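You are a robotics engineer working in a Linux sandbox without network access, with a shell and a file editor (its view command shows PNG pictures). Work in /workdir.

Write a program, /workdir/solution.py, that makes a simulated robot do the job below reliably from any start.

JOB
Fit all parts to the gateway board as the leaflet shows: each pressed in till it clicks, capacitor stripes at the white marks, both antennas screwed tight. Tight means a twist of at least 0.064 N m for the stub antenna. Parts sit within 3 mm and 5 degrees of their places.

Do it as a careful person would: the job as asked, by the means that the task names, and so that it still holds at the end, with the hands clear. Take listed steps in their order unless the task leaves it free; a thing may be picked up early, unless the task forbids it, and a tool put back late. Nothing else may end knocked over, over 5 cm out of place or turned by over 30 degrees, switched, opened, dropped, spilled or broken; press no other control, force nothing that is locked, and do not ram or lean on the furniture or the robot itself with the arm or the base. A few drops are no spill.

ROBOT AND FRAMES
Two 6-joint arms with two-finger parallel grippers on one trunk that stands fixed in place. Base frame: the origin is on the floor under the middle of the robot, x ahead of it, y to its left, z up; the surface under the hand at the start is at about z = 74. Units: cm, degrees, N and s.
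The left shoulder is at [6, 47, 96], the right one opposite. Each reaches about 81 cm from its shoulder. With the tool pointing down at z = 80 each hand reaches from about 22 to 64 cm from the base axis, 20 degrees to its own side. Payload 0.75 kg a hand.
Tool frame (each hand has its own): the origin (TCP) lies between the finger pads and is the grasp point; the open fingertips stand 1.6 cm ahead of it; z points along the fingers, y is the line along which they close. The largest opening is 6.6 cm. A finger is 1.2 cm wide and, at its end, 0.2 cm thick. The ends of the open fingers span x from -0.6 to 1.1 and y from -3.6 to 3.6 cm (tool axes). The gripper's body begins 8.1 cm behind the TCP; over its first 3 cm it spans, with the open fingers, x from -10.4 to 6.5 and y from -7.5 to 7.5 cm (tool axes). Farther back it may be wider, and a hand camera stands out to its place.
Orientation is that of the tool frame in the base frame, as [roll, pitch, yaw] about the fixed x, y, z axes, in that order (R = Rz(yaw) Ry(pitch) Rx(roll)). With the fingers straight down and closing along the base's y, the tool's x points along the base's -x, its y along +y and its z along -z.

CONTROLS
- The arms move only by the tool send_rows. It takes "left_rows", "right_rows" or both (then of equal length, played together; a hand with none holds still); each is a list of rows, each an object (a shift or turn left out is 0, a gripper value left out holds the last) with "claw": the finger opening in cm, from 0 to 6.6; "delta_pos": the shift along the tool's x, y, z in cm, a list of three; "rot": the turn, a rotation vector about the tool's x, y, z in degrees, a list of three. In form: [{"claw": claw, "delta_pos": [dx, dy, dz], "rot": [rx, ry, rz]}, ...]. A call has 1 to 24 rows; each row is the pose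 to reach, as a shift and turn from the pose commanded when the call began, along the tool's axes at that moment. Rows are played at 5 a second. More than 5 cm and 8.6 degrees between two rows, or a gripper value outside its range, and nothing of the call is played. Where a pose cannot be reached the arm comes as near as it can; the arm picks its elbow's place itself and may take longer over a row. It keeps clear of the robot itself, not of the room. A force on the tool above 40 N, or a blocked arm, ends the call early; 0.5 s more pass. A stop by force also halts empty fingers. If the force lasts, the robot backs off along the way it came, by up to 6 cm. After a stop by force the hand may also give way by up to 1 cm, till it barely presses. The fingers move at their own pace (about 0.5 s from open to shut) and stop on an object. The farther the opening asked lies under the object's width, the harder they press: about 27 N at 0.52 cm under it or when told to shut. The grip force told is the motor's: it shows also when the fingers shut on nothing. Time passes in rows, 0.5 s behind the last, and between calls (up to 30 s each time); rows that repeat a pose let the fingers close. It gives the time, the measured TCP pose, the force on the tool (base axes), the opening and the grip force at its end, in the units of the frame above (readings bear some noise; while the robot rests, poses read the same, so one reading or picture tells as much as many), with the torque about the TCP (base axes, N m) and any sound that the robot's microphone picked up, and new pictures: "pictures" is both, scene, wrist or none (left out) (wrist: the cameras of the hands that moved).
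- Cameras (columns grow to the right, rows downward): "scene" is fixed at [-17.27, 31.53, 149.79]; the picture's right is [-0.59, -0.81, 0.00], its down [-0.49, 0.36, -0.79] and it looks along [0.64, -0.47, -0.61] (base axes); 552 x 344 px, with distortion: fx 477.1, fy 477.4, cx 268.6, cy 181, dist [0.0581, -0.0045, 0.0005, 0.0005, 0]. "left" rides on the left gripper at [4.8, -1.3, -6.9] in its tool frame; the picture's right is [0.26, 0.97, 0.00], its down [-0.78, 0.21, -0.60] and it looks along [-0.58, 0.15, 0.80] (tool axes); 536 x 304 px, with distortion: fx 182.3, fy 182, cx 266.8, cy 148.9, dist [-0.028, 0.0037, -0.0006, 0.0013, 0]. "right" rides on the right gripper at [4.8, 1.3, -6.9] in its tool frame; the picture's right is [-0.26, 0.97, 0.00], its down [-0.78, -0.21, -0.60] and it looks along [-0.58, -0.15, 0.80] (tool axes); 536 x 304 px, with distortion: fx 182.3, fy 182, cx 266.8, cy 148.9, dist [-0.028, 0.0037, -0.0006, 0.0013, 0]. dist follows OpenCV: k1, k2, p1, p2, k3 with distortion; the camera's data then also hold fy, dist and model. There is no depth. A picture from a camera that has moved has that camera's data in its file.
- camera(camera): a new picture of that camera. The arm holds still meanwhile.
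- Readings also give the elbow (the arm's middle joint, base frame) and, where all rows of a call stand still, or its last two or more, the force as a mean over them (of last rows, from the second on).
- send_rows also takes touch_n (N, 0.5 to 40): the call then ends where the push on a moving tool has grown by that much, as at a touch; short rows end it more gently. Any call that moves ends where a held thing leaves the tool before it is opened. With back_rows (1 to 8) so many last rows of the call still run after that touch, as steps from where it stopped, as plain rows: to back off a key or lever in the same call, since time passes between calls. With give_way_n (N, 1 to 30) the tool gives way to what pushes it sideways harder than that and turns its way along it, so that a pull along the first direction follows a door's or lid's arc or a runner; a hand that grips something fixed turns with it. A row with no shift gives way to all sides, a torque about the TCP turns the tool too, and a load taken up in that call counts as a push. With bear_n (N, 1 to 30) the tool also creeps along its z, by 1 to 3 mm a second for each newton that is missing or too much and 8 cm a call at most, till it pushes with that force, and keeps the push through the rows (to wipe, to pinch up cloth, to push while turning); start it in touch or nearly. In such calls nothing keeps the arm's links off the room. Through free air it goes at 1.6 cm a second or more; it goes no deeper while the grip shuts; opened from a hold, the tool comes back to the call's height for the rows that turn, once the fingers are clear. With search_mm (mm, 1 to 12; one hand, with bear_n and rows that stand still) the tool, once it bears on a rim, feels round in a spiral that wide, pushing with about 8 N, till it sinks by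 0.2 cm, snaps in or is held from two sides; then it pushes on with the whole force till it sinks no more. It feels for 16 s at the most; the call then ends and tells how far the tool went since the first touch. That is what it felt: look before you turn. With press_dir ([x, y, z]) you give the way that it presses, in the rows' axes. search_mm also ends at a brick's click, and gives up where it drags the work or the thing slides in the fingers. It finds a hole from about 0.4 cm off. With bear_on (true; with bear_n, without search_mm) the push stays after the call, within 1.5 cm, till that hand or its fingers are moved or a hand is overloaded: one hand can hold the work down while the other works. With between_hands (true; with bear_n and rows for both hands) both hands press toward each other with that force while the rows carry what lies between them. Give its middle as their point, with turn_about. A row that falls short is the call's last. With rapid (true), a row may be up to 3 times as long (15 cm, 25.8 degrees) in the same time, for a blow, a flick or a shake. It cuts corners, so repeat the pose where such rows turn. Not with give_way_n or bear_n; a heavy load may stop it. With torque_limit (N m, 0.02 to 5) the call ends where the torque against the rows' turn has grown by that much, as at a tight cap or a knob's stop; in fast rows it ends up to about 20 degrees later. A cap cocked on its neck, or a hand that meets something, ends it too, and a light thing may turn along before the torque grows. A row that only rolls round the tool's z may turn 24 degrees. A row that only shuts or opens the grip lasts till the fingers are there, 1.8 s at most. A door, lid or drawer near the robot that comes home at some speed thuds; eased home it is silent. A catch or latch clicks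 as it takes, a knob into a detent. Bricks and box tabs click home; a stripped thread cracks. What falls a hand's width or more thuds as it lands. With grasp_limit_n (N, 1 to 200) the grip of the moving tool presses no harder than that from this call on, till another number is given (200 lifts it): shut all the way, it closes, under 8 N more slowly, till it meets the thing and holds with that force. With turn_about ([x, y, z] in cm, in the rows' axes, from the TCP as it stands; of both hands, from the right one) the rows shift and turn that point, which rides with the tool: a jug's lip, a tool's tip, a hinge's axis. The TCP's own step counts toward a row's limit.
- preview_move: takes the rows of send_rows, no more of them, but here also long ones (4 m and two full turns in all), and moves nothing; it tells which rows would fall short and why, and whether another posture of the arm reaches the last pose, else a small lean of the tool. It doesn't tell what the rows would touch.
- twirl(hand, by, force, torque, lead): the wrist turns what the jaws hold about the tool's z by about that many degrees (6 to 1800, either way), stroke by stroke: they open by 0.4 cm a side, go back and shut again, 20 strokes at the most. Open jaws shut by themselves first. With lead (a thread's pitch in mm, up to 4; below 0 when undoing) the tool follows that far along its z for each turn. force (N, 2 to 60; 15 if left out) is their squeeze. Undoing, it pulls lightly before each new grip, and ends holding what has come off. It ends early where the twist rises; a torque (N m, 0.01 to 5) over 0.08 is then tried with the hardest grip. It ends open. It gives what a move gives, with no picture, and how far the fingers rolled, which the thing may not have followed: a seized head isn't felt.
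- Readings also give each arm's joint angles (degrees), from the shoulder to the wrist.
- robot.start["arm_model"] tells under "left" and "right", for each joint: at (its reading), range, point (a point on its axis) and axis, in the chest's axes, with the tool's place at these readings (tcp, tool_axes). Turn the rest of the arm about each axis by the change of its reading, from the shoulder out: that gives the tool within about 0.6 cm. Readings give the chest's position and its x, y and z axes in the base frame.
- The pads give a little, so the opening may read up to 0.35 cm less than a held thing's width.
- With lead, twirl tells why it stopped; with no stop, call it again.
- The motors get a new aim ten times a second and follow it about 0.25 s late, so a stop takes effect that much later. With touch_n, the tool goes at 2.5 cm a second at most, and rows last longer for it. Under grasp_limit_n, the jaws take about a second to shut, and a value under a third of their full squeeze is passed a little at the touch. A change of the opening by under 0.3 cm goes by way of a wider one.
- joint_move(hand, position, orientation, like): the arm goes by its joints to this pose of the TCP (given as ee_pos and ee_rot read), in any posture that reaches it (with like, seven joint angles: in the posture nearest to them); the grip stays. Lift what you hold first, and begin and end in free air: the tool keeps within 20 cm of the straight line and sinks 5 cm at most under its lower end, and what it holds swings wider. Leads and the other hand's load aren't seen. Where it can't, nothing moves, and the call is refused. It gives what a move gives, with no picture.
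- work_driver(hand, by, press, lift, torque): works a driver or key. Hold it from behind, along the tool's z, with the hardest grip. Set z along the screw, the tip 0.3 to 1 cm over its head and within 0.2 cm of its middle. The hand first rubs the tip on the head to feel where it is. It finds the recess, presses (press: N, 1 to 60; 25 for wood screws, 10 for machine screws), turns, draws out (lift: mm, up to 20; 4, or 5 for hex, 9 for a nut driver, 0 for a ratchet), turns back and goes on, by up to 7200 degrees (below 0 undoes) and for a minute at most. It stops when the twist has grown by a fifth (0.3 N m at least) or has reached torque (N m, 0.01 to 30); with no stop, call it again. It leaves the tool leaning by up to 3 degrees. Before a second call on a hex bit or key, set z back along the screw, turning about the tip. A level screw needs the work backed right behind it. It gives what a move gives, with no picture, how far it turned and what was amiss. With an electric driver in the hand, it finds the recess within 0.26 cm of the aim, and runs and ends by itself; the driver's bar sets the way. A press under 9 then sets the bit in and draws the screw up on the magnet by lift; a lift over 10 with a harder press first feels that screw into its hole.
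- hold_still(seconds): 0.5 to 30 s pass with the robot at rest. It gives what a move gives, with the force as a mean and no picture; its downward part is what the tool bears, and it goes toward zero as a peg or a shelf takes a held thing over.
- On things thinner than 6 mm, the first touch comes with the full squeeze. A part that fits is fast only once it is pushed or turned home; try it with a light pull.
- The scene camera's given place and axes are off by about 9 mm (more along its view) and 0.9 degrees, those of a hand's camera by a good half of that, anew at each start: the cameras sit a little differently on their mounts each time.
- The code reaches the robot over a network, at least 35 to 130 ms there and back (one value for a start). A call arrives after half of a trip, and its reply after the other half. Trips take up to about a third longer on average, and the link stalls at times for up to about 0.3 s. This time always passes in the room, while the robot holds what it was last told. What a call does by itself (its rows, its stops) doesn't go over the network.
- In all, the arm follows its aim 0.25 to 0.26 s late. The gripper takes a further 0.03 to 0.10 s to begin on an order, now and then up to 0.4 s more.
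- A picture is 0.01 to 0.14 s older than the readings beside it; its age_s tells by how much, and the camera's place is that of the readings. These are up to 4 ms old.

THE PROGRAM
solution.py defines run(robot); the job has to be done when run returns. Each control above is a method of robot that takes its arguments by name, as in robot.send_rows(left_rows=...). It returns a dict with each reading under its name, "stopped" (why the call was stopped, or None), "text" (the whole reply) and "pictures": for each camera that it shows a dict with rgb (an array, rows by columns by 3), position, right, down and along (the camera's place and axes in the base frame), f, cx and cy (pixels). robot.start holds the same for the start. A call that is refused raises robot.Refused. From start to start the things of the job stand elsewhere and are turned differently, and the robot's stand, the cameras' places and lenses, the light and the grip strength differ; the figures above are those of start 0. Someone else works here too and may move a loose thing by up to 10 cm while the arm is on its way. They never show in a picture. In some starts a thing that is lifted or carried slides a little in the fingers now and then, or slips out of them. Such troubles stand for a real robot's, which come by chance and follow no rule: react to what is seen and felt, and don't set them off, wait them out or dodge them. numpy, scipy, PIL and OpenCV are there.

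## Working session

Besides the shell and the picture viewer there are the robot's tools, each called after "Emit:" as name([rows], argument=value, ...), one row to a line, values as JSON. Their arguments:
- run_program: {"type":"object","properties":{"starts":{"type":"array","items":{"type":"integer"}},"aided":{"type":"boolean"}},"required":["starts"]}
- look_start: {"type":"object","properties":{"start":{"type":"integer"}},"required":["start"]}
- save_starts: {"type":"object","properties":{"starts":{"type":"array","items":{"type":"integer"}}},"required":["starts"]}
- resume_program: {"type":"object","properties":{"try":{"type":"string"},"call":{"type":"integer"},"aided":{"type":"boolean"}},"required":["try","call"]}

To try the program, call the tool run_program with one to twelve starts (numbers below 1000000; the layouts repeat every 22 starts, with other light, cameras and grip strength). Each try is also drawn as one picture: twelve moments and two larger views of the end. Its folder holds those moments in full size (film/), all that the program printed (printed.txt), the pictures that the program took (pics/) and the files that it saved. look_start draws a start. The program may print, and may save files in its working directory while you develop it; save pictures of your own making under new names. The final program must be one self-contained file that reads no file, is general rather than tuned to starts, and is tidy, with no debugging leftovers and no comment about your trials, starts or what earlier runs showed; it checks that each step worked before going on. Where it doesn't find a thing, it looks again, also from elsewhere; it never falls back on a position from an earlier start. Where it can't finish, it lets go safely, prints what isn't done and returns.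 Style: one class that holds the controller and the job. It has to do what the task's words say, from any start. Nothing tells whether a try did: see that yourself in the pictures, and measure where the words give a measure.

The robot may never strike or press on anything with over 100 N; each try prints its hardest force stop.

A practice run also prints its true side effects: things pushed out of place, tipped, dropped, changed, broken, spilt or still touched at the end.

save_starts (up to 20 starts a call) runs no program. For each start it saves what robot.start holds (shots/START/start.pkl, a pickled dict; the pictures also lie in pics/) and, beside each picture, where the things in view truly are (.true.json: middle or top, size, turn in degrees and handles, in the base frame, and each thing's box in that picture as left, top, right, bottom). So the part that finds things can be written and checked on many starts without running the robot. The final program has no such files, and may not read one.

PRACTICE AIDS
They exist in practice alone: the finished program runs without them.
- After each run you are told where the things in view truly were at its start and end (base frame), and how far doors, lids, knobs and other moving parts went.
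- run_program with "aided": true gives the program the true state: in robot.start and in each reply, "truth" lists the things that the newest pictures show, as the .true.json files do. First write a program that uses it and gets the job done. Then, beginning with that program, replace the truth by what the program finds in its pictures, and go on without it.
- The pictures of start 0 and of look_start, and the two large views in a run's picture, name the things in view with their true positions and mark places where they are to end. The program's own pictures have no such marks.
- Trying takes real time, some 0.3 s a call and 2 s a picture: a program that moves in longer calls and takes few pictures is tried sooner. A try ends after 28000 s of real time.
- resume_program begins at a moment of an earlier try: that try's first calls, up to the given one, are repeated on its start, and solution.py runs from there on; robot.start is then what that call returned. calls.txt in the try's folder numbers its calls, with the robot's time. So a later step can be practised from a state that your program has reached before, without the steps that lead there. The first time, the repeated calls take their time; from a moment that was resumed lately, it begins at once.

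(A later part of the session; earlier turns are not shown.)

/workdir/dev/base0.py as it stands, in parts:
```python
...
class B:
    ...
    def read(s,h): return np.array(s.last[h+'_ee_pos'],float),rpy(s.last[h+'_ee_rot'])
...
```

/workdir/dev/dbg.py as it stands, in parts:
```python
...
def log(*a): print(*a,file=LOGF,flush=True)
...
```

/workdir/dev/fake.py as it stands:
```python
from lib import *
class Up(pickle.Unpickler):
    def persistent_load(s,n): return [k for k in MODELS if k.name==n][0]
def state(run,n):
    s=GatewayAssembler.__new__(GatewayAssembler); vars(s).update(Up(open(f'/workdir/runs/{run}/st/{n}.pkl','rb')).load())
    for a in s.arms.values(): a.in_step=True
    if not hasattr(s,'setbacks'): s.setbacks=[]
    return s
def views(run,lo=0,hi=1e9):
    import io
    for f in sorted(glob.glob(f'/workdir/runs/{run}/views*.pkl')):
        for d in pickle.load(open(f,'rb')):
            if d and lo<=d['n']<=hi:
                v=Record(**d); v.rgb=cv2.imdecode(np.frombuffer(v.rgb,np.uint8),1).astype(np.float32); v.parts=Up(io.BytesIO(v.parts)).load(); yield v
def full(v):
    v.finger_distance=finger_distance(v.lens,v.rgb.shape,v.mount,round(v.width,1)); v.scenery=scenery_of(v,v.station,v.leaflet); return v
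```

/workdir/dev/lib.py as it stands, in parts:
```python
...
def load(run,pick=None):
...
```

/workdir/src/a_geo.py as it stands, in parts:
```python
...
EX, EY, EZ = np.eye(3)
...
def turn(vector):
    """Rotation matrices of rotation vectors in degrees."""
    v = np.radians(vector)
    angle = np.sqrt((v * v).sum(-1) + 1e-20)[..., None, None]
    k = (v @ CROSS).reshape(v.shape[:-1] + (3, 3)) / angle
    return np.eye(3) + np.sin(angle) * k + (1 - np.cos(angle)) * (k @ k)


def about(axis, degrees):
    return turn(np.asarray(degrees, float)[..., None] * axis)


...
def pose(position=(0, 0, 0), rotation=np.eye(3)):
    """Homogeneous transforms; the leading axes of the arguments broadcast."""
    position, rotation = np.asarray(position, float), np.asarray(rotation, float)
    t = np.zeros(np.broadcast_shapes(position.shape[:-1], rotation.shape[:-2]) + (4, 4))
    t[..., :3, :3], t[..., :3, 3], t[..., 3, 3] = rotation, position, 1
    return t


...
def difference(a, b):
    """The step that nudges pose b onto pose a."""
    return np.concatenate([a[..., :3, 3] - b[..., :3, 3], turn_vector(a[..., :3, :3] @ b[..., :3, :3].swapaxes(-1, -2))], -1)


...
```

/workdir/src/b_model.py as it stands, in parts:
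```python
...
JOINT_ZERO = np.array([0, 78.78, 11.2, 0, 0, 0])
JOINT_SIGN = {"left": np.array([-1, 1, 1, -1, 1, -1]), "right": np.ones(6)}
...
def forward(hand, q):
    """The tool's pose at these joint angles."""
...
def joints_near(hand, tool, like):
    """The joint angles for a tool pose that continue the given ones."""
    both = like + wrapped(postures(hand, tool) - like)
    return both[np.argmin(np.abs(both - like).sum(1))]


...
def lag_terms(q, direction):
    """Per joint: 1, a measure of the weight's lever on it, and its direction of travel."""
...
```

```bash
cd /workdir/dev; cat lib.py | head -40; cat > t73.py <<'E'
from fake import *
import re
# joint lags of small moves
def seq(run):
    C=pickle.load(open(f'/workdir/runs/{run}/calls.pkl','rb'))
    tags={int(m[1]):m[2] for m in re.finditer(r'#(\d+) t\S+ (\S+)',open(f'/workdir/runs/{run}/log.txt').read())}
    cmd={}; out=[]; lastq={}; lastc={}
    for i,(n,k,r) in enumerate(C):
        if n=='camera': continue
        h=k.get('hand') or ('left' if 'left_rows' in k else 'right')
        if n=='joint_move': cmd[h]=pose(k['position'],Rotation.from_euler('xyz',k['orientation'],degrees=True).as_matrix())
        elif n=='send_rows' and cmd.get(h) is not None:
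            row=k[h+'_rows'][-1]; cmd[h]=cmd[h]@pose(row['delta_pos'],turn(np.array(row['rot'])))
        if r['stopped']: cmd[h]=None
        if cmd.get(h) is None: lastq.pop(h,None); continue
        rd=pose(r[h+'_ee_pos'],Rotation.from_euler('xyz',r[h+'_ee_rot'],degrees=True).as_matrix())
        co=np.delete(r[h+'_joint angles'],2)*JOINT_SIGN[h]-JOINT_ZERO; q=joints_near(h,rd,co); c=joints_near(h,cmd[h],q)
        if h in lastq: out.append(Record(n=i+1,h=h,q=q,c=c,dq=q-lastq[h],dc=c-lastc[h],tag=tags.get(i+1,''),rows=len(k.get(h+'_rows',[])),t=r['clock']))
        lastq[h]=q; lastc[h]=c
    return out
if __name__=='__main__':
    import sys
    np.set_printoptions(precision=2,suppress=True,linewidth=200)
    for o in seq(sys.argv[1]):
        if int(sys.argv[2])<=o.n<=int(sys.argv[3]): print(o.n,o.tag.ljust(20)[:20],o.rows,' | '.join(f"{o.dc[j]:5.2f} {o.dq[j]:5.2f} {o.q[j]-o.c[j]:5.2f}" for j in range(5)))
E
python t73.py 021_start2 1222 1272
```

```text
import os,glob; os.environ['OPENBLAS_NUM_THREADS']='1'
exec(''.join(open(f).read() for f in sorted(glob.glob('/workdir/src/[a-y]_*.py'))))
import pickle,json,time
from scipy.optimize import least_squares
np.set_printoptions(precision=3,suppress=True,linewidth=170)
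def show(ims,cols,name='a'):
    H=max(i.shape[0] for i in ims);W=max(i.shape[1] for i in ims)
    ims=[cv2.copyMakeBorder(np.ascontiguousarray(i),0,H-i.shape[0],0,W-i.shape[1],0) for i in ims]
    while len(ims)%cols: ims.append(ims[0]*0)
    cv2.imwrite(f'/workdir/v/{name}.png',np.vstack([np.hstack(ims[i:i+cols]) for i in range(0,len(ims),cols)])[...,::-1])
def big(rgb,s): return cv2.resize(np.clip(rgb,0,255).astype(np.uint8),None,fx=s,fy=s,interpolation=cv2.INTER_CUBIC)
def dots(im,uv,s,c=(255,0,0),r=1,o=(0,0)):
    for u in np.reshape(uv,(-1,2)): cv2.circle(im,tuple((((u-o+.5)*s-.5)*16).round().astype(int).tolist()),int(r*16),c,-1,cv2.LINE_AA,4)
def wire(im,lens,T,body,s,c=(255,0,0),o=(0,0),vis=True):
    eye=inverse(T)[:3,3]; f=body.planes[:,:3]@eye+body.planes[:,3]>0
    for (a,b),sd in zip(body.lines,body.sides):
        if vis and not f[sd].any(): continue
        if f[sd].all() and body.planes[sd[0],:3]@body.planes[sd[1],:3]>.9: continue
        P=apply(T,np.linspace(a,b,12)); P=P[(P[:,2]>.5)&(np.abs(P[:,:2]).max(1)<2.5*P[:,2])]
        if len(P)>1: cv2.polylines(im,[(((project(lens,P)-o+.5)*s-.5)*16).round().astype(np.int32)],False,c,1,cv2.LINE_AA,4)
def load(run,pick=None):
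    L=pickle.load(open(f'/workdir/runs/{run}/log.pkl','rb')); V=[]; masks={}
    if 'views' not in L: L['views']=[d for f in sorted(glob.glob(f'/workdir/runs/{run}/views*.pkl')) for d in pickle.load(open(f,'rb'))]
    for d in (L['views'] if pick is None else [L['views'][i] for i in pick]):
        a=L['arms'][d['hand']]; v=Record(**d)
        if isinstance(v.rgb,bytes): v.rgb=cv2.imdecode(np.frombuffer(v.rgb,np.uint8),1)
        v.rgb=v.rgb.astype(np.float32)
        v.tool=(a['base'] if 'base' in a else pose(a['shift']))@forward(v.hand,v.q+a['offsets']); v.camera=v.tool@a['mount']; k=(v.hand,round(v.width,1))
        if k not in masks: masks[k]=finger_distance(v.lens,v.rgb.shape,a['mount'],k[1])
        v.finger_distance=masks[k]; V.append(v)
    return L,V
def orthos(V,z,x0,x1,y0,y1,res,frame=np.eye(4)):
    X,Y=np.meshgrid(np.arange(x1,x0,-1/res),np.arange(y1,y0,-1/res),indexing='ij'); P=apply(frame,np.stack([X,Y,X*0+z],-1)); best=X*0; out=np.zeros(X.shape+(3,))
    for v in V:
        l=apply(inverse(v.camera),P); uv=project(v.lens,l); d=P-v.camera[:3,3]; w=np.abs(d[...,2])/np.linalg.norm(d,axis=-1)**3*in_picture(v.rgb,uv,1)*(l[...,2]>1)*(sample(v.finger_distance,uv)>1)
        m=w>best; out[m]=sample(v.rgb,uv)[m]; best[m]=w[m]
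    return out.clip(0,255).astype(np.uint8)
def revive(L):
    s=GatewayAssembler.__new__(GatewayAssembler); s.station=L['station']; s.leaflet=L.get('leaflet',s.station@pose([22,0,-2.8])); s.arms={h:Record(**{"masks":{},"held":None,"mat_colours":[],**a}) for h,a in L["arms"].items()}; s.parts=[]; s.calibration=L['calibration']; s.rng=np.random.default_rng(0); return s
def recal(run,verbose=False,dz=0):
1222 travel/go_over       23 -33.68 -33.89  0.03 |  7.69  6.47  0.97 | -15.89 -15.82  0.24 | 61.00 60.29 -0.46 | -10.74 -10.53  0.15
1223 creep/insert         3  0.14 -0.02 -0.13 |  2.58  2.30  0.69 | -3.29 -2.92  0.60 | -0.69 -0.44 -0.21 |  2.21  1.93 -0.13
1224 creep/line_up        3 -0.02 -0.02 -0.12 | -5.68 -4.07  2.30 |  8.51  7.79 -0.12 |  1.59  1.25 -0.55 | -7.86 -7.66  0.07
1225 touch_down/feel_in   2 -0.02 -0.07 -0.17 |  2.26  0.11  0.16 | -0.46 -0.06  0.28 | -0.32  0.11 -0.11 |  0.01 -0.20 -0.14
1226 bear/feel_in         2 -0.06 -0.02 -0.13 | -0.04  0.07  0.26 |  0.51 -0.04 -0.26 | -0.17  0.07  0.12 | -0.37  0.07  0.29
1227 bear/feel_in         2 -0.01  0.00 -0.12 |  0.56  0.14 -0.16 |  0.21  0.05 -0.43 | -0.21  0.10  0.44 | -0.10 -0.06  0.33
1228 creep/feel_in        3 -1.18 -0.79  0.28 | -3.03 -0.52  2.35 |  1.90  1.85 -0.48 |  3.51  2.63 -0.45 | -0.10 -0.42  0.01
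1229 creep/line_up        1  0.38 -0.03 -0.14 |  1.01  0.07  1.41 | -0.82 -0.19  0.16 | -0.50 -0.40 -0.34 |  0.16  0.28  0.13
1230 creep/line_up        1 -0.03 -0.02 -0.12 |  0.07 -0.05  1.29 | -0.19 -0.33  0.01 |  0.25  0.18 -0.41 |  0.30  0.46  0.29
1231 touch_down/feel_in   2 -0.02  0.02 -0.09 |  1.60  0.71  0.40 | -0.32 -0.16  0.17 | -0.18  0.08 -0.15 |  0.23  0.16  0.22
1232 bear/feel_in         2  0.02 -0.04 -0.15 |  0.22 -0.05  0.14 |  0.40  0.16 -0.06 | -0.21  0.17  0.23 | -0.03 -0.12  0.12
1233 bear/feel_in         2 -0.03 -0.04 -0.16 |  0.44  0.07 -0.23 |  0.40 -0.01 -0.48 | -0.13  0.19  0.54 | -0.30  0.06  0.49
1234 creep/feel_in        2 -0.06  0.14  0.04 | -3.24 -0.50  2.52 |  0.17  0.37 -0.28 |  0.22 -0.52 -0.20 | -0.22 -0.61  0.09
1235 creep/line_up        1  0.14  0.01 -0.09 |  1.18 -0.18  1.16 | -0.62  0.23  0.57 | -0.37  0.03  0.20 | -0.26 -0.25  0.10
1236 creep/line_up        1  0.01  0.01 -0.10 | -0.18  0.05  1.38 |  0.23 -0.09  0.25 |  0.01 -0.05  0.14 | -0.24  0.09  0.43
1237 creep/line_up        1  0.01  0.00 -0.10 |  0.04 -0.00  1.33 | -0.09  0.01  0.35 | -0.04  0.03  0.21 |  0.08 -0.04  0.30
1238 creep/line_up        1  0.00  0.02 -0.08 | -0.00 -0.02  1.31 |  0.01 -0.01  0.33 | -0.00 -0.08  0.13 | -0.01 -0.05  0.27
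1239 touch_down/feel_in   2  0.02 -0.04 -0.14 |  1.16  0.21  0.36 | -0.00 -0.32  0.01 |  0.36  0.04 -0.19 |  0.21  0.36  0.42
1240 bear/feel_in         2 -0.03 -0.06 -0.17 |  0.18  0.10  0.28 |  0.24 -0.09 -0.31 | -0.25  0.13  0.19 |  0.18  0.16  0.40
1241 bear/feel_in         2 -0.05 -0.01 -0.12 |  0.58  0.15 -0.15 |  0.16  0.03 -0.44 | -0.16 -0.01  0.35 | -0.02 -0.08  0.35
1242 creep/feel_in        2 -0.02  0.11  0.01 | -2.77 -0.04  2.58 | -0.78 -0.25  0.09 |  0.19 -0.25 -0.10 |  0.23  0.16  0.28
1243 creep/line_up        1  0.11  0.03 -0.08 |  1.24 -0.04  1.30 | -0.25  0.02  0.36 | -0.26 -0.03  0.13 | -0.34 -0.14  0.48
1244 creep/line_up        1  0.03  0.00 -0.10 | -0.04  0.02  1.36 |  0.02 -0.04  0.31 | -0.08 -0.02  0.19 | -0.04  0.03  0.56
1245 creep/line_up        1  0.00 -0.01 -0.11 |  0.02 -0.02  1.32 | -0.04  0.02  0.37 | -0.01  0.02  0.23 |  0.03 -0.03  0.49
1246 creep/line_up        1 -0.01  0.04 -0.07 | -0.02  0.02  1.36 |  0.02 -0.10  0.24 |  0.03 -0.14  0.07 | -0.01  0.06  0.57
1247 touch_down/feel_in   1  0.04  0.00 -0.10 |  1.16 -0.02  0.19 | -0.10  0.04  0.38 |  0.30  0.00 -0.23 |  0.51 -0.02  0.04
1248 bear/feel_in         2  0.01 -0.06 -0.17 |  0.00  0.06  0.24 |  0.60 -0.00 -0.23 | -0.29  0.19  0.25 | -0.19  0.05  0.29
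1249 bear/feel_in         2 -0.05 -0.05 -0.17 |  0.54  0.12 -0.19 |  0.24 -0.00 -0.47 | -0.10  0.11  0.46 | -0.13 -0.03  0.39
1250 creep/feel_in        1 -0.07  0.12  0.01 | -2.68  0.02  2.51 | -0.82 -0.23  0.11 |  0.76 -0.36 -0.67 |  0.38  0.11  0.11
1251 creep/line_up        1  0.12 -0.01 -0.11 |  1.17 -0.01  1.34 | -0.23  0.01  0.36 | -0.26  0.01 -0.40 | -0.29 -0.04  0.37
1252 creep/line_up        1 -0.01  0.01 -0.09 | -0.01  0.01  1.35 |  0.01 -0.01  0.33 |  0.02  0.00 -0.41 | -0.00 -0.00  0.37
1253 creep/line_up        1  0.01  0.00 -0.10 |  0.01  0.00  1.34 | -0.01  0.00  0.34 | -0.05  0.00 -0.36 | -0.01  0.00  0.38
1254 creep/line_up        1  0.00  0.00 -0.10 |  0.00  0.00  1.34 |  0.00  0.00  0.34 |  0.00  0.00 -0.36 |  0.00  0.00  0.38
1255 touch_down/feel_in   1  0.00 -0.01 -0.11 |  1.05  0.14  0.43 |  0.00 -0.26  0.08 | -0.13 -0.03 -0.26 |  0.32  0.29  0.35
1256 bear/feel_in         2 -0.00 -0.08 -0.19 |  0.24  0.07  0.26 |  0.31 -0.02 -0.24 | -0.32  0.17  0.23 |  0.11  0.08  0.32
1257 bear/feel_in         2 -0.07 -0.00 -0.12 |  0.56  0.14 -0.16 |  0.22 -0.18 -0.65 | -0.12  0.02  0.37 | -0.10  0.17  0.59
1258 creep/feel_in        2 -0.02 -0.04 -0.14 | -3.18 -0.47  2.55 |  0.49  0.90 -0.24 |  1.28  0.29 -0.61 | -0.36 -0.83  0.12
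1259 creep/line_up        1 -0.04 -0.00 -0.11 |  1.21 -0.08  1.26 | -0.58  0.15  0.49 |  0.11  0.05 -0.67 |  0.14 -0.11 -0.13
1260 creep/line_up        1 -0.00 -0.00 -0.11 | -0.08  0.01  1.35 |  0.15 -0.04  0.31 |  0.04 -0.01 -0.72 | -0.15  0.02  0.04
1261 creep/line_up        1 -0.00 -0.02 -0.13 |  0.01  0.04  1.38 | -0.04 -0.03  0.31 |  0.00  0.08 -0.64 |  0.05  0.06  0.06
1262 creep/line_up        1 -0.02  0.00 -0.10 |  0.04  0.00  1.34 | -0.03  0.00  0.34 |  0.06  0.00 -0.70 |  0.05  0.00  0.01
1263 touch_down/feel_in   1  0.00 -0.00 -0.10 |  1.08  0.04  0.30 |  0.00 -0.07  0.26 | -0.47 -0.02 -0.25 | -0.05  0.05  0.11
1264 bear/feel_in         2  0.01 -0.10 -0.21 |  0.12  0.29  0.48 |  0.49 -0.35 -0.58 | -0.31  0.21  0.26 | -0.13  0.45  0.69
1265 bear/feel_in         2 -0.09 -0.02 -0.14 |  0.78  0.08 -0.22 | -0.11 -0.07 -0.54 | -0.09  0.06  0.42 |  0.27  0.08  0.51
1266 creep/feel_in        2 -0.04 -0.02 -0.12 | -3.28 -0.31  2.75 |  0.75  0.54 -0.75 |  1.23  0.11 -0.70 | -0.27 -0.46  0.32
1267 creep/line_up        1 -0.02  0.02 -0.09 |  1.41 -0.01  1.33 | -1.09  0.00  0.34 | -0.06 -0.01 -0.65 |  0.66  0.01 -0.33
1268 creep/line_up        1  0.02 -0.01 -0.11 | -0.01  0.03  1.37 |  0.00 -0.09  0.25 | -0.04  0.04 -0.56 | -0.03  0.32  0.03
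1269 touch_down/feel_in   2 -0.01 -0.06 -0.16 |  1.19  0.04  0.22 | -0.08  0.03  0.37 | -0.33  0.20 -0.04 | -0.03  0.03  0.10
1270 bear/feel_in         2 -0.05 -0.03 -0.14 |  0.03  0.05  0.24 |  0.60 -0.05 -0.28 | -0.10  0.06  0.12 | -0.15  0.10  0.34
1271 bear/feel_in         2 -0.03 -0.10 -0.21 |  0.54  0.05 -0.25 |  0.19  0.21 -0.26 | -0.24  0.15  0.51 | -0.09 -0.16  0.27
1272 lift/insert          3 -0.11 -0.00 -0.10 | -3.76 -1.03  2.48 | -0.04  0.17 -0.06 |  0.46 -0.35 -0.31 |  1.13  0.96  0.09
```

```bash
cd /workdir/dev; cat > t74.py <<'E'
from t73 import *
FREE=('creep/pick','creep/insert','lift/','travel/','creep/line_up')
for run in ('021_start0','021_start2','021_start5','021_start12'):
    S=[o for o in seq(run) if o.h=='right']
    infeel=False; D=[]
    for o in S:
        if o.tag.startswith(('touch_down','bear','creep/feel','creep/press','creep/lay')): infeel=True
        elif o.tag.startswith(('travel','creep/insert')): infeel=False
        if not infeel and o.tag.startswith(FREE): D.append(o)
    print(run,len(D))
    for j in range(6):
        E=[o for o in D if abs(o.dq[j])>0.15 and o.dq[j]*o.dc[j]>0]
        y=np.array([o.q[j]-o.c[j] for o in E]); s=np.array([np.sign(o.dq[j]) for o in E]); T=np.array([lag_terms(o.q,np.sign(o.dq))[j] for o in E]); size=np.array([abs(o.dq[j]) for o in E])
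        def fit(A):
            w=np.ones(len(y))
            for _ in range(5):
                c=np.linalg.lstsq(A*w[:,None],y*w,rcond=None)[0]; r=y-A@c; w=1/np.sqrt(1+(r/0.25)**2)
            return c,r
        c,r=fit(T); c2,r2=fit(np.c_[T,T[:,1]*T[:,2]]); c3,r3=fit(np.c_[T,T[:,1]*T[:,2],s*(size<1)])
        mad=lambda x:1.48*np.median(np.abs(x))
        pairs=np.array([(r3[i],r3[k]) for i in range(len(E)) for k in [max([k for k in range(max(0,i-4),i) if s[k]==s[i] and np.abs(E[k].q-E[i].q).max()<10],default=-1)] if k>=0]).clip(-.4,.4)
        print(' ',j,len(y),c,'%.3f'%mad(r),c3,'%.3f %.3f'%(mad(r2),mad(r3)),'up/down %.3f %.3f'%(mad(r3[s<0]),mad(r3[s>0])),'small %.3f'%mad(r3[size<1]),'corr %.2f (%d)'%(np.corrcoef(pairs.T)[0,1],len(pairs)))
E
python t74.py
```

```text
021_start0 646
  0 346 [-0.156  0.    -0.122] 0.298 [-0.155  0.    -0.094  0.    -0.13 ] 0.298 0.278 up/down 0.309 0.253 small 0.214 corr 0.48 (44)
  1 474 [ 0.177  0.78  -0.493] 0.303 [-0.199  1.338 -0.008 -0.685 -0.061] 0.288 0.292 up/down 0.605 0.232 small 0.223 corr 0.42 (139)
  2 407 [ 0.148  0.361 -0.303] 0.425 [ 0.146  0.324 -0.01  -0.311 -0.222] 0.425 0.432 up/down 0.503 0.361 small 0.385 corr 0.48 (82)
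  3 456 [-0.019  0.499 -0.059] 0.234 [-0.024  0.5   -0.069 -0.106  0.017] 0.231 0.236 up/down 0.239 0.224 small 0.185 corr 0.57 (123)
  4 539 [-0.038  0.236 -0.064] 0.273 [-0.035  0.241 -0.071  0.041  0.021] 0.272 0.267 up/down 0.260 0.276 small 0.251 corr 0.44 (193)
  5 471 [-0.196  0.    -0.156] 0.331 [-0.197 -0.    -0.152  0.    -0.011] 0.331 0.329 up/down 0.403 0.274 small 0.235 corr 0.47 (128)
021_start2 630
  0 327 [-0.073  0.    -0.21 ] 0.317 [-0.073 -0.    -0.17   0.    -0.136] 0.317 0.317 up/down 0.373 0.251 small 0.216 corr 0.39 (38)
  1 449 [ 0.017  1.058 -0.508] 0.327 [-0.321  1.575  0.119 -0.864 -0.037] 0.278 0.281 up/down 0.559 0.223 small 0.445 corr 0.26 (128)
  2 418 [ 0.008  0.495 -0.305] 0.381 [-0.057  0.568 -0.043 -0.325 -0.106] 0.429 0.419 up/down 0.518 0.312 small 0.366 corr 0.49 (108)
  3 455 [ 0.004  0.497 -0.106] 0.221 [ 0.004  0.495 -0.115 -0.022  0.022] 0.221 0.220 up/down 0.208 0.223 small 0.178 corr 0.22 (142)
  4 510 [ 0.041 -0.039 -0.075] 0.277 [ 0.043 -0.044 -0.088  0.019  0.042] 0.276 0.278 up/down 0.273 0.285 small 0.223 corr 0.27 (185)
  5 483 [ 0.     0.    -0.199] 0.350 [-0.     0.    -0.172  0.    -0.07 ] 0.350 0.357 up/down 0.371 0.333 small 0.260 corr 0.25 (157)
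021_start5 740
  0 409 [-0.158  0.    -0.147] 0.313 [-0.161 -0.    -0.144  0.    -0.014] 0.313 0.312 up/down 0.352 0.254 small 0.385 corr 0.65 (69)
  1 534 [-0.276  0.981 -0.345] 0.529 [-0.183  0.858 -0.448  0.146 -0.054] 0.524 0.504 up/down 0.995 0.259 small 0.285 corr 0.12 (163)
  2 480 [ 0.744 -0.45  -0.246] 0.499 [ 0.645 -0.381 -0.02  -0.229 -0.132] 0.481 0.521 up/down 0.580 0.463 small 0.425 corr 0.73 (118)
  3 544 [-0.016  0.238 -0.134] 0.308 [-0.006  0.141 -0.165  0.33   0.077] 0.290 0.293 up/down 0.311 0.285 small 0.276 corr 0.52 (154)
  4 611 [ 0.198  0.393 -0.079] 0.364 [ 0.193  0.474 -0.078  0.384 -0.043] 0.382 0.376 up/down 0.349 0.440 small 0.380 corr 0.57 (213)
  5 552 [ 0.007  0.    -0.132] 0.472 [ 0.008  0.    -0.123  0.    -0.018] 0.472 0.462 up/down 0.433 0.548 small 0.424 corr 0.67 (161)
021_start12 588
  0 259 [-0.041  0.    -0.183] 0.242 [-0.038 -0.    -0.133  0.    -0.188] 0.242 0.215 up/down 0.241 0.196 small 0.131 corr 0.34 (40)
  1 385 [ 0.173  0.879 -0.58 ] 0.357 [-0.001  1.141  0.008 -0.688 -0.088] 0.306 0.298 up/down 0.655 0.212 small 0.228 corr 0.18 (142)
  2 370 [ 0.129  0.383 -0.2  ] 0.415 [ 0.148  0.36  -0.272  0.091 -0.003] 0.415 0.411 up/down 0.467 0.363 small 0.422 corr 0.24 (126)
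  3 410 [-0.005  0.363 -0.116] 0.221 [ 0.004  0.345 -0.122  0.154  0.036] 0.213 0.207 up/down 0.202 0.211 small 0.209 corr 0.24 (162)
  4 479 [-0.04   0.084 -0.049] 0.291 [-0.042  0.086 -0.048 -0.034  0.001] 0.290 0.290 up/down 0.278 0.294 small 0.297 corr 0.23 (222)
  5 418 [-0.057  0.    -0.243] 0.277 [-0.055 -0.    -0.215  0.    -0.064] 0.277 0.275 up/down 0.255 0.310 small 0.250 corr 0.09 (164)
```

```bash
cd /workdir/dev; python t73.py 021_start12 38 135 | cut -c1-130
```

```text
38 travel/look_from     9 -29.28 -28.52  0.18 | 38.82 38.01 -0.04 | -32.28 -31.11  1.31 | -20.84 -20.62  0.27 | 10.01  9.79 -0.25
39 travel/look_from     4  1.60  1.14 -0.28 | -12.94 -12.04  0.86 | 17.77 16.89  0.43 |  0.01 -0.16  0.10 | -4.87 -4.66 -0.04
40 travel/look_from     4 -1.57 -0.94  0.34 | 13.26 12.51  0.11 | -18.26 -17.47  1.22 |  0.19  0.03 -0.07 |  4.93  4.61 -0.36
41 travel/look_from     14  2.52  1.89 -0.28 | 26.09 26.37  0.39 | -45.07 -44.94  1.34 |  6.39  6.50  0.05 | -15.78 -15.50 -0.07
42 travel/look_from     8 22.02 22.00 -0.30 | -6.64 -5.35  1.67 | 11.29 11.03  1.08 | -7.65 -7.48  0.22 | 26.50 26.11 -0.46
43 travel/look_from     11 25.45 25.78  0.03 | -54.94 -55.72  0.89 | 76.99 75.87 -0.05 | -1.89 -1.98  0.13 | -21.70 -21.21  0.03
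44 travel/look_from     10 -23.78 -23.61  0.20 | 39.42 39.12  0.60 | -49.61 -48.53  1.03 |  9.41  9.38  0.11 | -21.72 -21.54  0.20
45 travel/look_from     6  3.17  2.57 -0.40 | 22.40 22.67  0.87 | -38.99 -39.39  0.63 |  1.32  1.33  0.12 | 16.84 16.78  0.14
46 travel/park          14 -0.31  0.22  0.13 | -65.35 -65.28  0.93 | 78.06 77.30 -0.14 | 12.99 12.89  0.02 |  6.21  6.11  0.04
47 travel/look_from     13 13.90 13.51 -0.15 | 75.80 75.80  0.86 | -69.35 -69.03  0.55 | 10.07  9.96 -0.17 | -12.56 -12.02  0.32
48 travel/look_from     13 -4.07 -3.64  0.27 | -0.69 -0.81  0.74 | -5.76 -5.57  0.74 |  8.06  7.82 -0.42 | 10.01  9.75  0.06
49 travel/look_from     12 -0.52 -0.99 -0.19 |  4.62  4.39  0.52 |  0.94  0.50  0.30 |  7.71  7.75 -0.38 | -2.25 -2.31 -0.01
50 travel/go_over       22  5.42  5.26 -0.36 | -4.89 -3.24  2.17 | -2.43 -2.19  0.53 | -18.70 -18.03  0.30 |  3.71  3.98  0.27
51 travel/go_over       22  6.11  6.42 -0.05 |  2.82  1.04  0.39 |  2.81  2.85  0.58 | -16.94 -17.29 -0.06 | -6.29 -6.69 -0.14
52 rest/pick            1 -0.04 -0.02 -0.03 | -1.11  0.12  1.62 |  0.24 -0.05  0.29 | -0.07  0.08  0.10 | -0.23 -0.01  0.08
53 creep/pick           4 -0.02  0.00 -0.00 |  2.42  1.35  0.55 | -0.04  0.73  1.06 |  0.38  0.20 -0.08 | -1.71 -2.32 -0.54
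54 creep/pick           3  0.00 -0.03 -0.03 |  0.98  1.05  0.62 | -0.22 -0.25  1.03 | -0.30 -0.05  0.17 | -1.08 -0.62 -0.09
55 rest/pick            1 -0.03  0.00 -0.01 | -0.88 -0.05  1.45 |  0.70  0.20  0.54 |  0.16 -0.04 -0.03 | -0.18 -0.30 -0.21
56 lift/pick            4 -0.02  0.04  0.05 | -3.64 -2.52  2.58 | -0.25 -0.42  0.37 |  0.33  0.47  0.11 |  2.83  3.42  0.38
57 travel/go_over       10 19.59 19.77  0.24 |  6.29  4.04  0.32 | -12.77 -12.43  0.71 |  2.60  2.55  0.06 |  7.22  6.91  0.07
58 creep/insert         3  0.25 -0.05 -0.05 |  0.84  0.90  0.38 | -0.53 -0.05  1.19 | -0.83 -0.49  0.41 | -0.67 -0.63  0.11
59 creep/line_up        2 -0.05  0.01  0.01 |  0.40  0.42  0.40 | -1.25 -0.98  1.45 |  0.28 -0.05  0.07 |  0.79  0.49 -0.19
60 creep/line_up        1  0.01 -0.00 -0.01 | -0.99  0.08  1.47 |  1.09 -0.24  0.11 | -0.08 -0.03  0.12 | -0.74 -0.18  0.38
61 touch_down/feel_in   2 -0.00 -0.00 -0.01 |  1.77  0.88  0.58 | -0.24  0.15  0.50 |  0.12  0.05  0.05 |  0.27  0.06  0.16
62 bear/feel_in         2 -0.01  0.02  0.01 |  0.30 -0.18  0.09 |  0.81  0.70  0.40 |  0.11 -0.21 -0.27 |  0.11 -0.76 -0.71
63 creep/press_home     1  0.02 -0.03 -0.03 | -0.51 -0.01  0.60 |  0.04  0.26  0.61 | -0.29  0.04  0.06 | -1.08 -0.55 -0.17
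64 bear/press_home      2 -0.03 -0.01 -0.00 |  0.79  0.19 -0.00 |  1.19  0.16 -0.42 |  0.16 -0.08 -0.18 | -0.18 -0.43 -0.42
65 rest/press_home      1  0.00  0.00 -0.00 | -1.56  0.03  1.59 | -0.77 -0.16  0.20 | -0.18  0.09  0.09 | -0.53  0.07  0.18
66 rest/let_go          1  0.00  0.02  0.01 |  0.03  0.19  1.75 | -0.16 -0.98 -0.62 |  0.09  0.04  0.04 |  0.07  0.66  0.77
67 lift/let_go          4  0.07  0.01 -0.05 | -2.85 -2.35  2.25 | -3.36 -1.43  1.30 |  0.32  0.27 -0.01 |  5.10  3.89 -0.44
68 travel/park          13 -22.11 -21.88  0.19 | -43.42 -44.13  1.55 | 48.87 48.01  0.44 |  3.84  3.77 -0.08 | -1.64 -1.33 -0.13
69 travel/park          13 -18.48 -18.34  0.32 | -36.53 -37.49  0.59 | 40.32 39.86 -0.02 |  3.16  3.07 -0.16 | -0.90 -0.40  0.37
70 travel/look_from     13 -31.55 -31.49  0.19 | 54.93 54.20  0.20 | -30.81 -29.72  0.96 | -9.24 -8.78  0.48 | -32.65 -32.44  0.25
71 travel/look_from     24  8.26  8.60  0.53 |  2.05  2.27  0.42 |  1.04  0.38  0.29 | -23.84 -24.13  0.20 |  3.26  3.13  0.12
72 travel/go_over       22 -4.84 -5.06  0.31 | -0.94 -1.02  0.35 | -8.45 -7.90  0.85 | 17.84 17.51 -0.13 | 11.18 11.14  0.09
73 travel/go_over       22 -6.61 -6.69  0.24 |  5.45  5.15  0.05 | -4.67 -5.11  0.41 | 15.39 15.32 -0.21 |  2.01  1.71 -0.21
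74 rest/pick            1  0.23 -0.02 -0.01 | -0.91  0.09  1.05 | -0.25  0.10  0.76 | -0.29  0.07  0.16 | -0.09  0.32  0.20
75 creep/pick           4 -0.02 -0.04 -0.04 |  2.86  2.19  0.38 | -0.83 -0.92  0.67 |  0.50  0.15 -0.19 | -1.48 -1.20  0.48
76 creep/line_up        1 -0.04  0.04  0.04 | -0.59  0.01  0.98 |  0.02  0.02  0.67 |  0.12  0.35  0.05 |  1.01  0.60  0.07
77 creep/line_up        1  0.04 -0.02 -0.01 |  0.01 -0.02  0.95 |  0.02  0.01  0.66 | -0.30 -0.35 -0.00 | -0.35 -0.31  0.11
78 creep/pick           3 -0.02 -0.02 -0.02 |  1.71  1.32  0.56 |  0.93 -0.05 -0.32 |  0.24  0.04 -0.21 | -1.85 -1.50  0.47
79 creep/line_up        1 -0.02  0.05  0.05 | -0.41  0.03  1.00 | -0.96  0.04  0.67 |  0.06  0.35  0.08 |  0.97  0.57  0.07
80 creep/line_up        1  0.05 -0.06 -0.05 |  0.03 -0.02  0.95 |  0.04  0.00  0.64 | -0.34 -0.21  0.21 | -0.39 -0.24  0.22
81 rest/pick            1 -0.06  0.02  0.03 | -0.02  0.01  0.99 |  0.00 -0.05  0.58 |  0.12 -0.14 -0.06 |  0.35 -0.02 -0.15
82 lift/pick            4  0.04  0.03  0.02 | -3.89 -2.74  2.14 | -0.99 -1.09  0.48 | -0.15  0.02  0.11 |  3.83  4.24  0.25
83 travel/go_over       14 -20.80 -20.48  0.35 |  5.21  3.29  0.22 | -19.87 -19.07  1.28 | -0.10 -0.19  0.02 | 15.38 14.98 -0.15
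84 travel/go_over       14 -15.43 -15.77  0.01 | 12.55 12.58  0.25 | -7.78 -7.88  1.18 | -0.09 -0.16 -0.05 | -4.73 -4.49  0.09
85 creep/lay_down       3  0.02 -0.03 -0.04 |  1.58  1.68  0.35 | -1.22 -1.48  0.92 |  0.96  0.91 -0.09 | -0.99 -0.76  0.32
86 creep/lay_down       1 -0.03  0.00 -0.01 |  0.23  0.15  0.28 |  0.16 -0.29  0.48 |  0.08 -0.00 -0.17 |  0.16  0.13  0.29
87 rest/let_go          1  0.00  0.06  0.05 | -0.93 -0.03  1.17 | -0.29  0.02  0.78 | -0.25 -0.11 -0.03 |  0.38 -0.08 -0.17
88 lift/let_go          4  0.09  0.02 -0.03 | -4.00 -3.03  2.15 | -0.94 -0.72  1.00 | -0.13 -0.10  0.01 |  3.84  4.16  0.15
89 travel/look_from     17  9.66 10.09  0.40 |  2.27  0.51  0.39 |  4.78  4.18  0.40 | -26.53 -26.46  0.07 | -3.01 -3.26 -0.10
90 rest/look_from       1  0.40  0.01  0.01 | -0.82  0.03  1.24 | -0.36  0.00  0.77 | -0.09 -0.17 -0.01 | -0.06  0.07  0.03
91 travel/look_from     24 -6.65 -6.19  0.46 | -6.31 -7.16  0.39 | 10.42 10.50  0.85 | 14.41 14.45  0.04 | -12.22 -11.87  0.38
92 travel/park          22 67.48 66.76 -0.27 | -70.12 -69.85  0.66 | 59.96 59.46  0.36 | 11.68 11.52 -0.12 | 15.30 14.79 -0.13
93 rest/pick            1  0.09 -0.34 -0.11 | -0.14 -0.38  0.36 |  0.01  0.38  0.35 | -0.01 -0.00 -0.15 |  0.20 -0.00  0.17
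94 travel/go_over       17 57.05 57.24  0.08 | 71.80 71.95  0.51 | -56.01 -55.48  0.89 | 16.76 16.64 -0.28 | 12.26 12.16  0.08
95 rest/pick            1  0.08  0.00  0.00 | -0.73 -0.03  1.20 |  0.65  0.04  0.28 | -0.12  0.00 -0.15 |  0.10 -0.24 -0.26
96 creep/pick           3  0.00 -0.01 -0.02 |  2.64  2.07  0.63 | -1.42 -1.16  0.54 |  0.24  0.28 -0.11 | -1.83 -1.23  0.34
97 creep/line_up        1 -0.01  0.02  0.01 | -0.62  0.03  1.27 |  0.30  0.41  0.65 | -0.17 -0.03  0.03 | -0.03 -0.85 -0.48
98 creep/pick           2  0.02  0.01  0.00 |  1.79  0.79  0.28 | -0.48 -0.00  1.13 |  0.01 -0.07 -0.05 | -0.92 -0.71 -0.27
99 creep/line_up        1  0.01 -0.02 -0.03 | -0.96  0.05  1.30 |  0.90  0.30  0.53 |  0.08  0.01 -0.12 | -0.73 -0.78 -0.33
100 rest/pick            1 -0.02  0.01  0.01 |  0.06 -0.02  1.22 |  0.30  0.02  0.25 |  0.03  0.00 -0.15 | -0.31  0.00 -0.01
101 lift/pick            4  0.02  0.04  0.02 | -4.13 -2.94  2.40 |  0.68  0.18 -0.25 | -0.19 -0.00  0.03 |  3.02  3.29  0.25
102 travel/go_over       16 -4.67 -4.44  0.26 | -1.05 -2.92  0.53 | -15.96 -14.79  0.92 | -21.44 -21.44  0.04 | -5.18 -5.23  0.20
103 travel/go_over       16 -4.15 -4.33  0.08 | 11.21 11.31  0.63 | -5.78 -6.76 -0.06 | -22.37 -21.96  0.45 | -24.77 -24.63  0.34
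104 creep/insert         3  0.09 -0.02 -0.03 |  1.25  1.36  0.75 | -1.49 -0.92  0.51 |  0.87  0.44  0.03 | -0.12 -0.21  0.25
105 creep/line_up        1 -0.02  0.02  0.01 | -0.70  0.04  1.49 |  0.12  0.31  0.70 | -0.10 -0.01  0.12 | -0.20 -0.61 -0.16
106 touch_down/feel_in   2  0.02  0.01 -0.00 |  1.40 -0.10 -0.01 |  0.32  0.68  1.06 | -0.00  0.05  0.18 | -0.31 -0.45 -0.29
107 bear/feel_in         2 -0.00  0.01  0.01 | -0.26  0.21  0.46 |  1.40  0.28 -0.06 |  0.22 -0.24 -0.28 | -0.34 -0.16 -0.12
108 bear/feel_in         2  0.01  0.05  0.06 |  0.85 -0.06 -0.45 |  0.68  0.31 -0.44 | -0.07 -0.41 -0.62 | -0.06 -0.23 -0.29
109 creep/feel_in        2  0.55  0.10 -0.39 | -0.93  0.46  0.94 | -3.00 -2.34  0.22 | -0.89  0.18  0.44 |  1.47  1.96  0.20
110 creep/line_up        1 -0.38  0.00 -0.01 | -0.66  0.02  1.61 | -0.17 -0.31  0.08 |  0.81  0.30 -0.06 | -0.02  0.32  0.55
111 touch_down/feel_in   2  0.00  0.01  0.00 |  1.66  0.80  0.76 | -0.30 -0.00  0.38 | -0.19 -0.10  0.02 |  0.40 -0.02  0.13
112 bear/feel_in         2  0.00 -0.09 -0.09 |  0.50 -0.01  0.25 |  0.71  0.56  0.22 |  0.07 -0.23 -0.28 |  0.08 -0.63 -0.58
113 creep/press_home     1 -0.08 -0.02 -0.03 | -0.63 -0.01  0.87 | -0.16  0.09  0.47 | -0.48  0.02  0.22 | -0.89 -0.30  0.01
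114 bear/press_home      2 -0.03 -0.03 -0.03 |  1.09  0.10 -0.12 |  1.11  0.10 -0.53 |  0.39 -0.15 -0.33 |  0.04 -0.25 -0.28
115 rest/press_home      1 -0.02 -0.04 -0.05 | -1.71  0.12  1.72 | -0.92 -0.58 -0.20 | -0.45  0.39  0.51 | -0.44  0.46  0.62
116 rest/let_go          1 -0.04  0.03  0.02 |  0.12 -0.01  1.58 | -0.59 -0.33  0.05 |  0.39 -0.09  0.04 |  0.47  0.22  0.37
117 lift/let_go          4  0.09  0.01 -0.06 | -3.84 -2.50  2.91 | -1.35 -1.38  0.03 |  1.13  1.24  0.15 |  3.72  3.71  0.36
118 travel/park          13 -26.45 -26.21  0.18 | -42.11 -43.41  1.61 | 43.56 43.53 -0.01 | 13.85 13.75  0.04 |  7.93  7.63  0.06
119 travel/park          13 -22.15 -22.21  0.12 | -35.89 -36.76  0.74 | 36.91 37.11  0.19 | 11.63 11.65  0.06 |  6.52  6.29 -0.17
120 travel/look_from     15 -29.13 -28.41  0.45 | 79.18 79.16  0.64 | -77.80 -78.27 -0.12 | -12.72 -12.39  0.21 |  1.81  2.39  0.4
121 travel/look_from     18 -9.70 -10.13  0.02 |  2.91  2.54  0.27 | -5.78 -5.26  0.40 | 24.80 24.44 -0.15 |  4.09  3.63 -0.00
122 travel/go_over       13  0.74  0.46 -0.26 | -5.39 -3.22  2.44 |  2.27  1.77 -0.11 | -1.02 -0.92 -0.04 | -0.18 -0.08  0.10
123 travel/go_over       13  0.12  0.36 -0.02 |  1.57 -0.70  0.16 |  5.82  6.46  0.54 | -0.11 -0.42 -0.36 | -7.13 -7.31 -0.08
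124 rest/pick            1 -0.03 -0.02 -0.01 | -1.05  0.18  1.39 | -0.24 -0.10  0.68 | -0.39  0.06  0.09 | -0.04  0.21  0.17
125 creep/pick           4 -0.02  0.00  0.01 |  2.73  1.71  0.38 | -0.82 -0.21  1.29 |  0.51  0.08 -0.34 | -1.18 -1.46 -0.11
126 creep/line_up        1  0.00  0.01  0.02 | -0.83  0.09  1.30 |  0.52 -0.20  0.57 | -0.01  0.01 -0.33 |  0.16  0.21 -0.07
127 creep/pick           3  0.01 -0.00  0.01 |  1.88  0.91  0.33 | -0.20  0.20  0.97 |  0.03  0.17 -0.18 | -1.01 -1.13 -0.18
128 rest/pick            1 -0.00 -0.00  0.01 | -0.88  0.09  1.31 |  0.20 -0.15  0.62 | -0.21 -0.07 -0.04 | -0.14  0.42  0.38
129 lift/pick            4  0.02 -0.01 -0.02 | -3.33 -2.05  2.58 | -1.21 -1.63  0.20 | -0.37 -0.33  0.00 |  3.80  3.60  0.19
130 travel/go_over       15 -17.11 -16.98  0.12 | -5.69 -6.26  2.01 | -5.30 -5.54 -0.05 | -11.41 -11.14  0.27 | 12.00 12.36  0.54
131 travel/go_over       15 -12.65 -12.79 -0.02 |  7.66  6.30  0.65 |  8.96  9.32  0.31 | -8.64 -8.63  0.28 | -14.33 -14.87 -0.00
132 creep/lay_down       3  0.79  0.45 -0.37 |  1.20  0.78  0.24 | -0.44  0.10  0.85 | -0.59 -0.69  0.18 | -1.00 -0.96  0.04
133 rest/let_go          1 -0.37 -0.01 -0.01 | -1.02  0.51  1.76 |  0.09 -0.26  0.49 |  0.08 -0.08  0.03 |  0.09 -0.03 -0.07
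134 lift/let_go          4  0.03  0.03 -0.00 | -3.54 -3.18  2.13 | -1.18 -0.29  1.38 |  0.25  0.27  0.05 |  3.78  3.37 -0.49
135 travel/look_from     17  6.03  6.26  0.23 |  1.60  0.03  0.56 |  5.61  4.32  0.09 | -16.22 -15.72  0.54 | -4.00 -3.55 -0.04
```

```bash
cd /workdir/dev; cat > t75.py <<'E'
from t73 import *
run='021_start12'
C=pickle.load(open(f'/workdir/runs/{run}/calls.pkl','rb'))
d=[]
for n,k,r in C:
    if n=='camera': continue
    h='right'; rd=pose(r[h+'_ee_pos'],Rotation.from_euler('xyz',r[h+'_ee_rot'],degrees=True).as_matrix())
    co=np.delete(r[h+'_joint angles'],2)*JOINT_SIGN[h]-JOINT_ZERO; d.append(joints_near(h,rd,co)-co)
d=np.array(d); print(np.nanmedian(d,0),np.nanstd(d,0))
for i in (95,96,97): print(C[i][1],C[i][2]['text'][:900])
E
python t75.py
```

```text
[-0.001  0.006 -0.028  0.003 -0.017  0.045] [0.038 0.046 0.068 0.066 0.07  0.071]
{'right_rows': [{'claw': 5.1, 'delta_pos': [-0.8221339214687227, 0.17732267149719938, 0.8682776700848507], 'rot': [-0.2277911784351155, -0.2226737797117741, -0.25633884362770815]}, {'claw': 5.1, 'delta_pos': [-1.2015622726329198, 0.28201598249964555, 1.2256433972199545], 'rot': [-0.4065831592906811, -0.411816250344734, -0.3257562298894567]}, {'claw': 5.1, 'delta_pos': [-1.361532083708127, 0.3254473641040967, 1.3779524117251611], 'rot': [-0.4818730400083162, -0.49217214420454364, -0.35479213736853554]}], 'pictures': 'none'} clock: 270.8
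left_ee_pos: [29.56, 47.0, 98.46]
left_ee_rot: [180.0, 0.2, 179.9]
left_wrist_force: [6.2, -0.3, 0.7]
left_ft_torque: [-0.06, 0.04, 0.02]
left_grip_width: 6.58
left_finger_force: 0.0
left_joint angles: [0.0, -21.6, 0.0, 126.4, 0.0, 75.1, -0.1]
left_elbow: [0.47, 46.94, 126.27]
right_ee_pos: [25.06, -7.02, 77.06]
right_ee_rot: [179.2, -32.0, -154.7]
right_wrist_force: [-5.8, -9.1, 3.8]
right_ft_torque: [-0.2, -0.02, 0.01]
right_grip_width: 5.08
right_finger_force: 0.0
right_joint angles: [57.0, 51.9, 0.0, 69.8, 16.9, 86.1, 26.5]
right_elbow: [21.11, -24.19, 109.71]
right joints allow a turn about the tool's z of: [140.0, -200.0]
chest position: [0.01, 0.02, 96.01]
chest axes: [[1.0, 0.0, 0.0], [0.0, 1.0, 0.0], [0.0, 0.0, 1.0]]
{'right_rows': [{'claw': 5.1, 'delta_pos': [0.13977653707329196, -0.030743939139401988, -0.346139702266683], 'rot': [-0.007892574503904628, -0.36703241786062624, -0.11511440580422327]}], 'pictures': 'none'} clock: 271.6
left_ee_pos: [29.55, 47.0, 98.45]
left_ee_rot: [180.0, 0.2, 179.9]
left_wrist_force: [4.4, -1.3, -0.5]
left_ft_torque: [0.01, 0.04, -0.03]
left_grip_width: 6.58
left_finger_force: 0.1
left_joint angles: [0.0, -21.6, 0.0, 126.4, 0.0, 75.1, -0.1]
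left_elbow: [0.47, 46.94, 126.27]
right_ee_pos: [25.07, -7.01, 76.78]
right_ee_rot: [179.1, -31.6, -154.8]
right_wrist_force: [5.0, 7.7, -3.6]
right_ft_torque: [-0.17, 0.04, -0.07]
right_grip_width: 5.08
right_finger_force: 0.1
right_joint angles: [57.0, 52.0, 0.0, 70.3, 16.9, 85.2, 26.4]
right_elbow: [21.11, -24.19, 109.71]
right joints allow a turn about the tool's z of: [150.0, -200.0]
chest position: [0.01, 0.02, 96.01]
chest axes: [[1.0, 0.0, 0.0], [0.0, 1.0, 0.0], [0.0, 0.0, 1.0]]
{'right_rows': [{'claw': 5.1, 'delta_pos': [-0.5520932167213317, -0.039238613544739565, 1.0419563699394985], 'rot': [0.1155673394050768, 0.28783953296680576, 0.18653031914238866]}, {'claw': 5.1, 'delta_pos': [-0.6803803565318667, -0.04802806490027223, 1.2045735614917419], 'rot': [0.17222825277153025, 0.2870749491389196, 0.10754770121302783]}], 'pictures': 'none'} clock: 272.6
left_ee_pos: [29.54, 47.01, 98.45]
left_ee_rot: [180.0, 0.2, 179.9]
left_wrist_force: [5.1, 0.0, 0.5]
left_ft_torque: [-0.02, 0.06, -0.03]
left_grip_width: 6.58
left_finger_force: 0.1
left_joint angles: [0.0, -21.6, 0.0, 126.4, 0.0, 75.1, -0.1]
left_elbow: [0.47, 46.94, 126.27]
right_ee_pos: [25.06, -7.07, 76.05]
right_ee_rot: [179.1, -31.6, -154.6]
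right_wrist_force: [-6.3, -9.2, 4.0]
right_ft_torque: [-0.14, 0.11, -0.08]
right_grip_width: 5.08
right_finger_force: 0.0
right_joint angles: [57.0, 52.8, 0.0, 70.3, 16.8, 84.5, 26.1]
right_elbow: [21.34, -23.7, 109.25]
right joints allow a turn about the tool's z of: [150.0, -200.0]
chest position: [0.01, 0.02, 96.01]
chest axes: [[1.0, 0.0, 0.0], [0.0, 1.0, 0.0], [0.0, 0.0, 1.0]]
```

```bash
cd /workdir/dev; cat > t76.py <<'E'
from fake import *
import re
def seq2(run):
    C=pickle.load(open(f'/workdir/runs/{run}/calls.pkl','rb'))
    tags={int(m[1]):m[2] for m in re.finditer(r'#(\d+) t\S+ (\S+)',open(f'/workdir/runs/{run}/log.txt').read())}
    cmd={}; out=[]; lastq={}; lastc={}
    for i,(n,k,r) in enumerate(C):
        if n=='camera': continue
        h=k.get('hand') or ('left' if 'left_rows' in k else 'right'); P=None
        if n=='joint_move': cmd[h]=pose(k['position'],Rotation.from_euler('xyz',k['orientation'],degrees=True).as_matrix()); P=[cmd[h]]
        elif n=='send_rows' and cmd.get(h) is not None:
            P=[cmd[h]@pose(row['delta_pos'],turn(np.array(row['rot']))) for row in k[h+'_rows']]; cmd[h]=P[-1]
        if r['stopped']: cmd[h]=None
        if cmd.get(h) is None: lastq.pop(h,None); continue
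        rd=pose(r[h+'_ee_pos'],Rotation.from_euler('xyz',r[h+'_ee_rot'],degrees=True).as_matrix())
        co=np.delete(r[h+'_joint angles'],2)*JOINT_SIGN[h]-JOINT_ZERO; q=joints_near(h,rd,co); cs=[q]
        for p in P[::-1]: cs.append(joints_near(h,p,cs[-1]))
        cs=cs[:0:-1]; c=cs[-1]
        if h in lastq: out.append(Record(n=i+1,h=h,q=q,c=c,cs=np.array([lastc[h]]+cs),dq=q-lastq[h],dc=c-lastc[h],tag=tags.get(i+1,''),rows=len(P),t=r['clock'],name=n,F=np.array(r[h+'_wrist_force']),T=np.array(r[h+'_ft_torque']),cmd=cmd[h],rd=rd))
        lastq[h]=q; lastc[h]=c
    return out
def jac(h,q): return difference(forward(h,q+0.01*np.eye(6)),forward(h,q)).T*100
if __name__=='__main__':
  np.set_printoptions(precision=2,suppress=True,linewidth=200)
  for run in ('021_start0','021_start2','021_start12'):
    S=[o for o in seq2(run) if o.h=='right' and o.tag.startswith(('travel','lift','creep/pick','creep/insert')) and o.n<700]
    E=[]
    for o in S:
        d=np.diff(o.cs,axis=0)[::-1]; s=np.sign(d[0]); run_=np.cumprod(np.sign(d)==s,0); tr=(d*run_).sum(0)
        if (np.abs(tr[[1,2,4]])>[2.5,1.5,1]).all(): o.s=s; o.tr=tr; E.append(o)
    R=[]
    for j in (1,2,4):
        A=np.array([[1,lag_terms(o.q,o.s)[j,1],o.s[j],o.s[j]*lag_terms(o.q,o.s)[j,1]] for o in E]); y=np.array([o.q[j]-o.c[j] for o in E]); c=np.linalg.lstsq(A,y,rcond=None)[0]; R.append(y-A@c); print(j,c,R[-1].std())
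    R=np.array(R).T; print(len(R)); print(np.corrcoef(R.T))
    X=[]
    for o,r in zip(E,R):
        e=np.zeros(6); e[[1,2,4]]=r; x=jac('right',o.q)@e; rad=about(EZ,o.q[0]); X.append(np.r_[x[:3]@rad,x[3:]@rad][[0,2,4]])
    X=np.array(X); print('radial,z,pitch',X.std(0)); print(np.corrcoef(X.T))
E
python t76.py
```

```text
1 [-0.19  1.5  -0.11 -0.67] 0.21488671371730356
2 [ 0.49 -0.06 -0.56  0.13] 0.3609041444832114
4 [ 0.02  0.54 -0.04 -0.04] 0.27817973625010184
119
[[ 1.   -0.8   0.36]
 [-0.8   1.   -0.68]
 [ 0.36 -0.68  1.  ]]
radial,z,pitch [0.1  0.11 0.17]
[[ 1.    0.13 -0.5 ]
 [ 0.13  1.   -0.22]
 [-0.5  -0.22  1.  ]]
1 [-0.19  1.44  0.1  -0.96] 0.2383089332791564
2 [ 0.02  0.7  -0.4  -0.01] 0.3837962298177025
4 [-0.03  0.21 -0.07  0.06] 0.2991547880884301
111
[[ 1.   -0.63  0.23]
 [-0.63  1.   -0.67]
 [ 0.23 -0.67  1.  ]]
radial,z,pitch [0.12 0.14 0.21]
[[ 1.    0.4  -0.62]
 [ 0.4   1.   -0.62]
 [-0.62 -0.62  1.  ]]
1 [-0.09  1.32 -0.12 -0.61] 0.2064962482942949
2 [ 0.24  0.31 -0.4   0.17] 0.3520145596145069
4 [-0.04  0.12 -0.08 -0.2 ] 0.2554671730497276
86
[[ 1.   -0.7   0.37]
 [-0.7   1.   -0.66]
 [ 0.37 -0.66  1.  ]]
radial,z,pitch [0.12 0.14 0.21]
[[ 1.    0.42 -0.71]
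 [ 0.42  1.   -0.6 ]
 [-0.71 -0.6   1.  ]]
```

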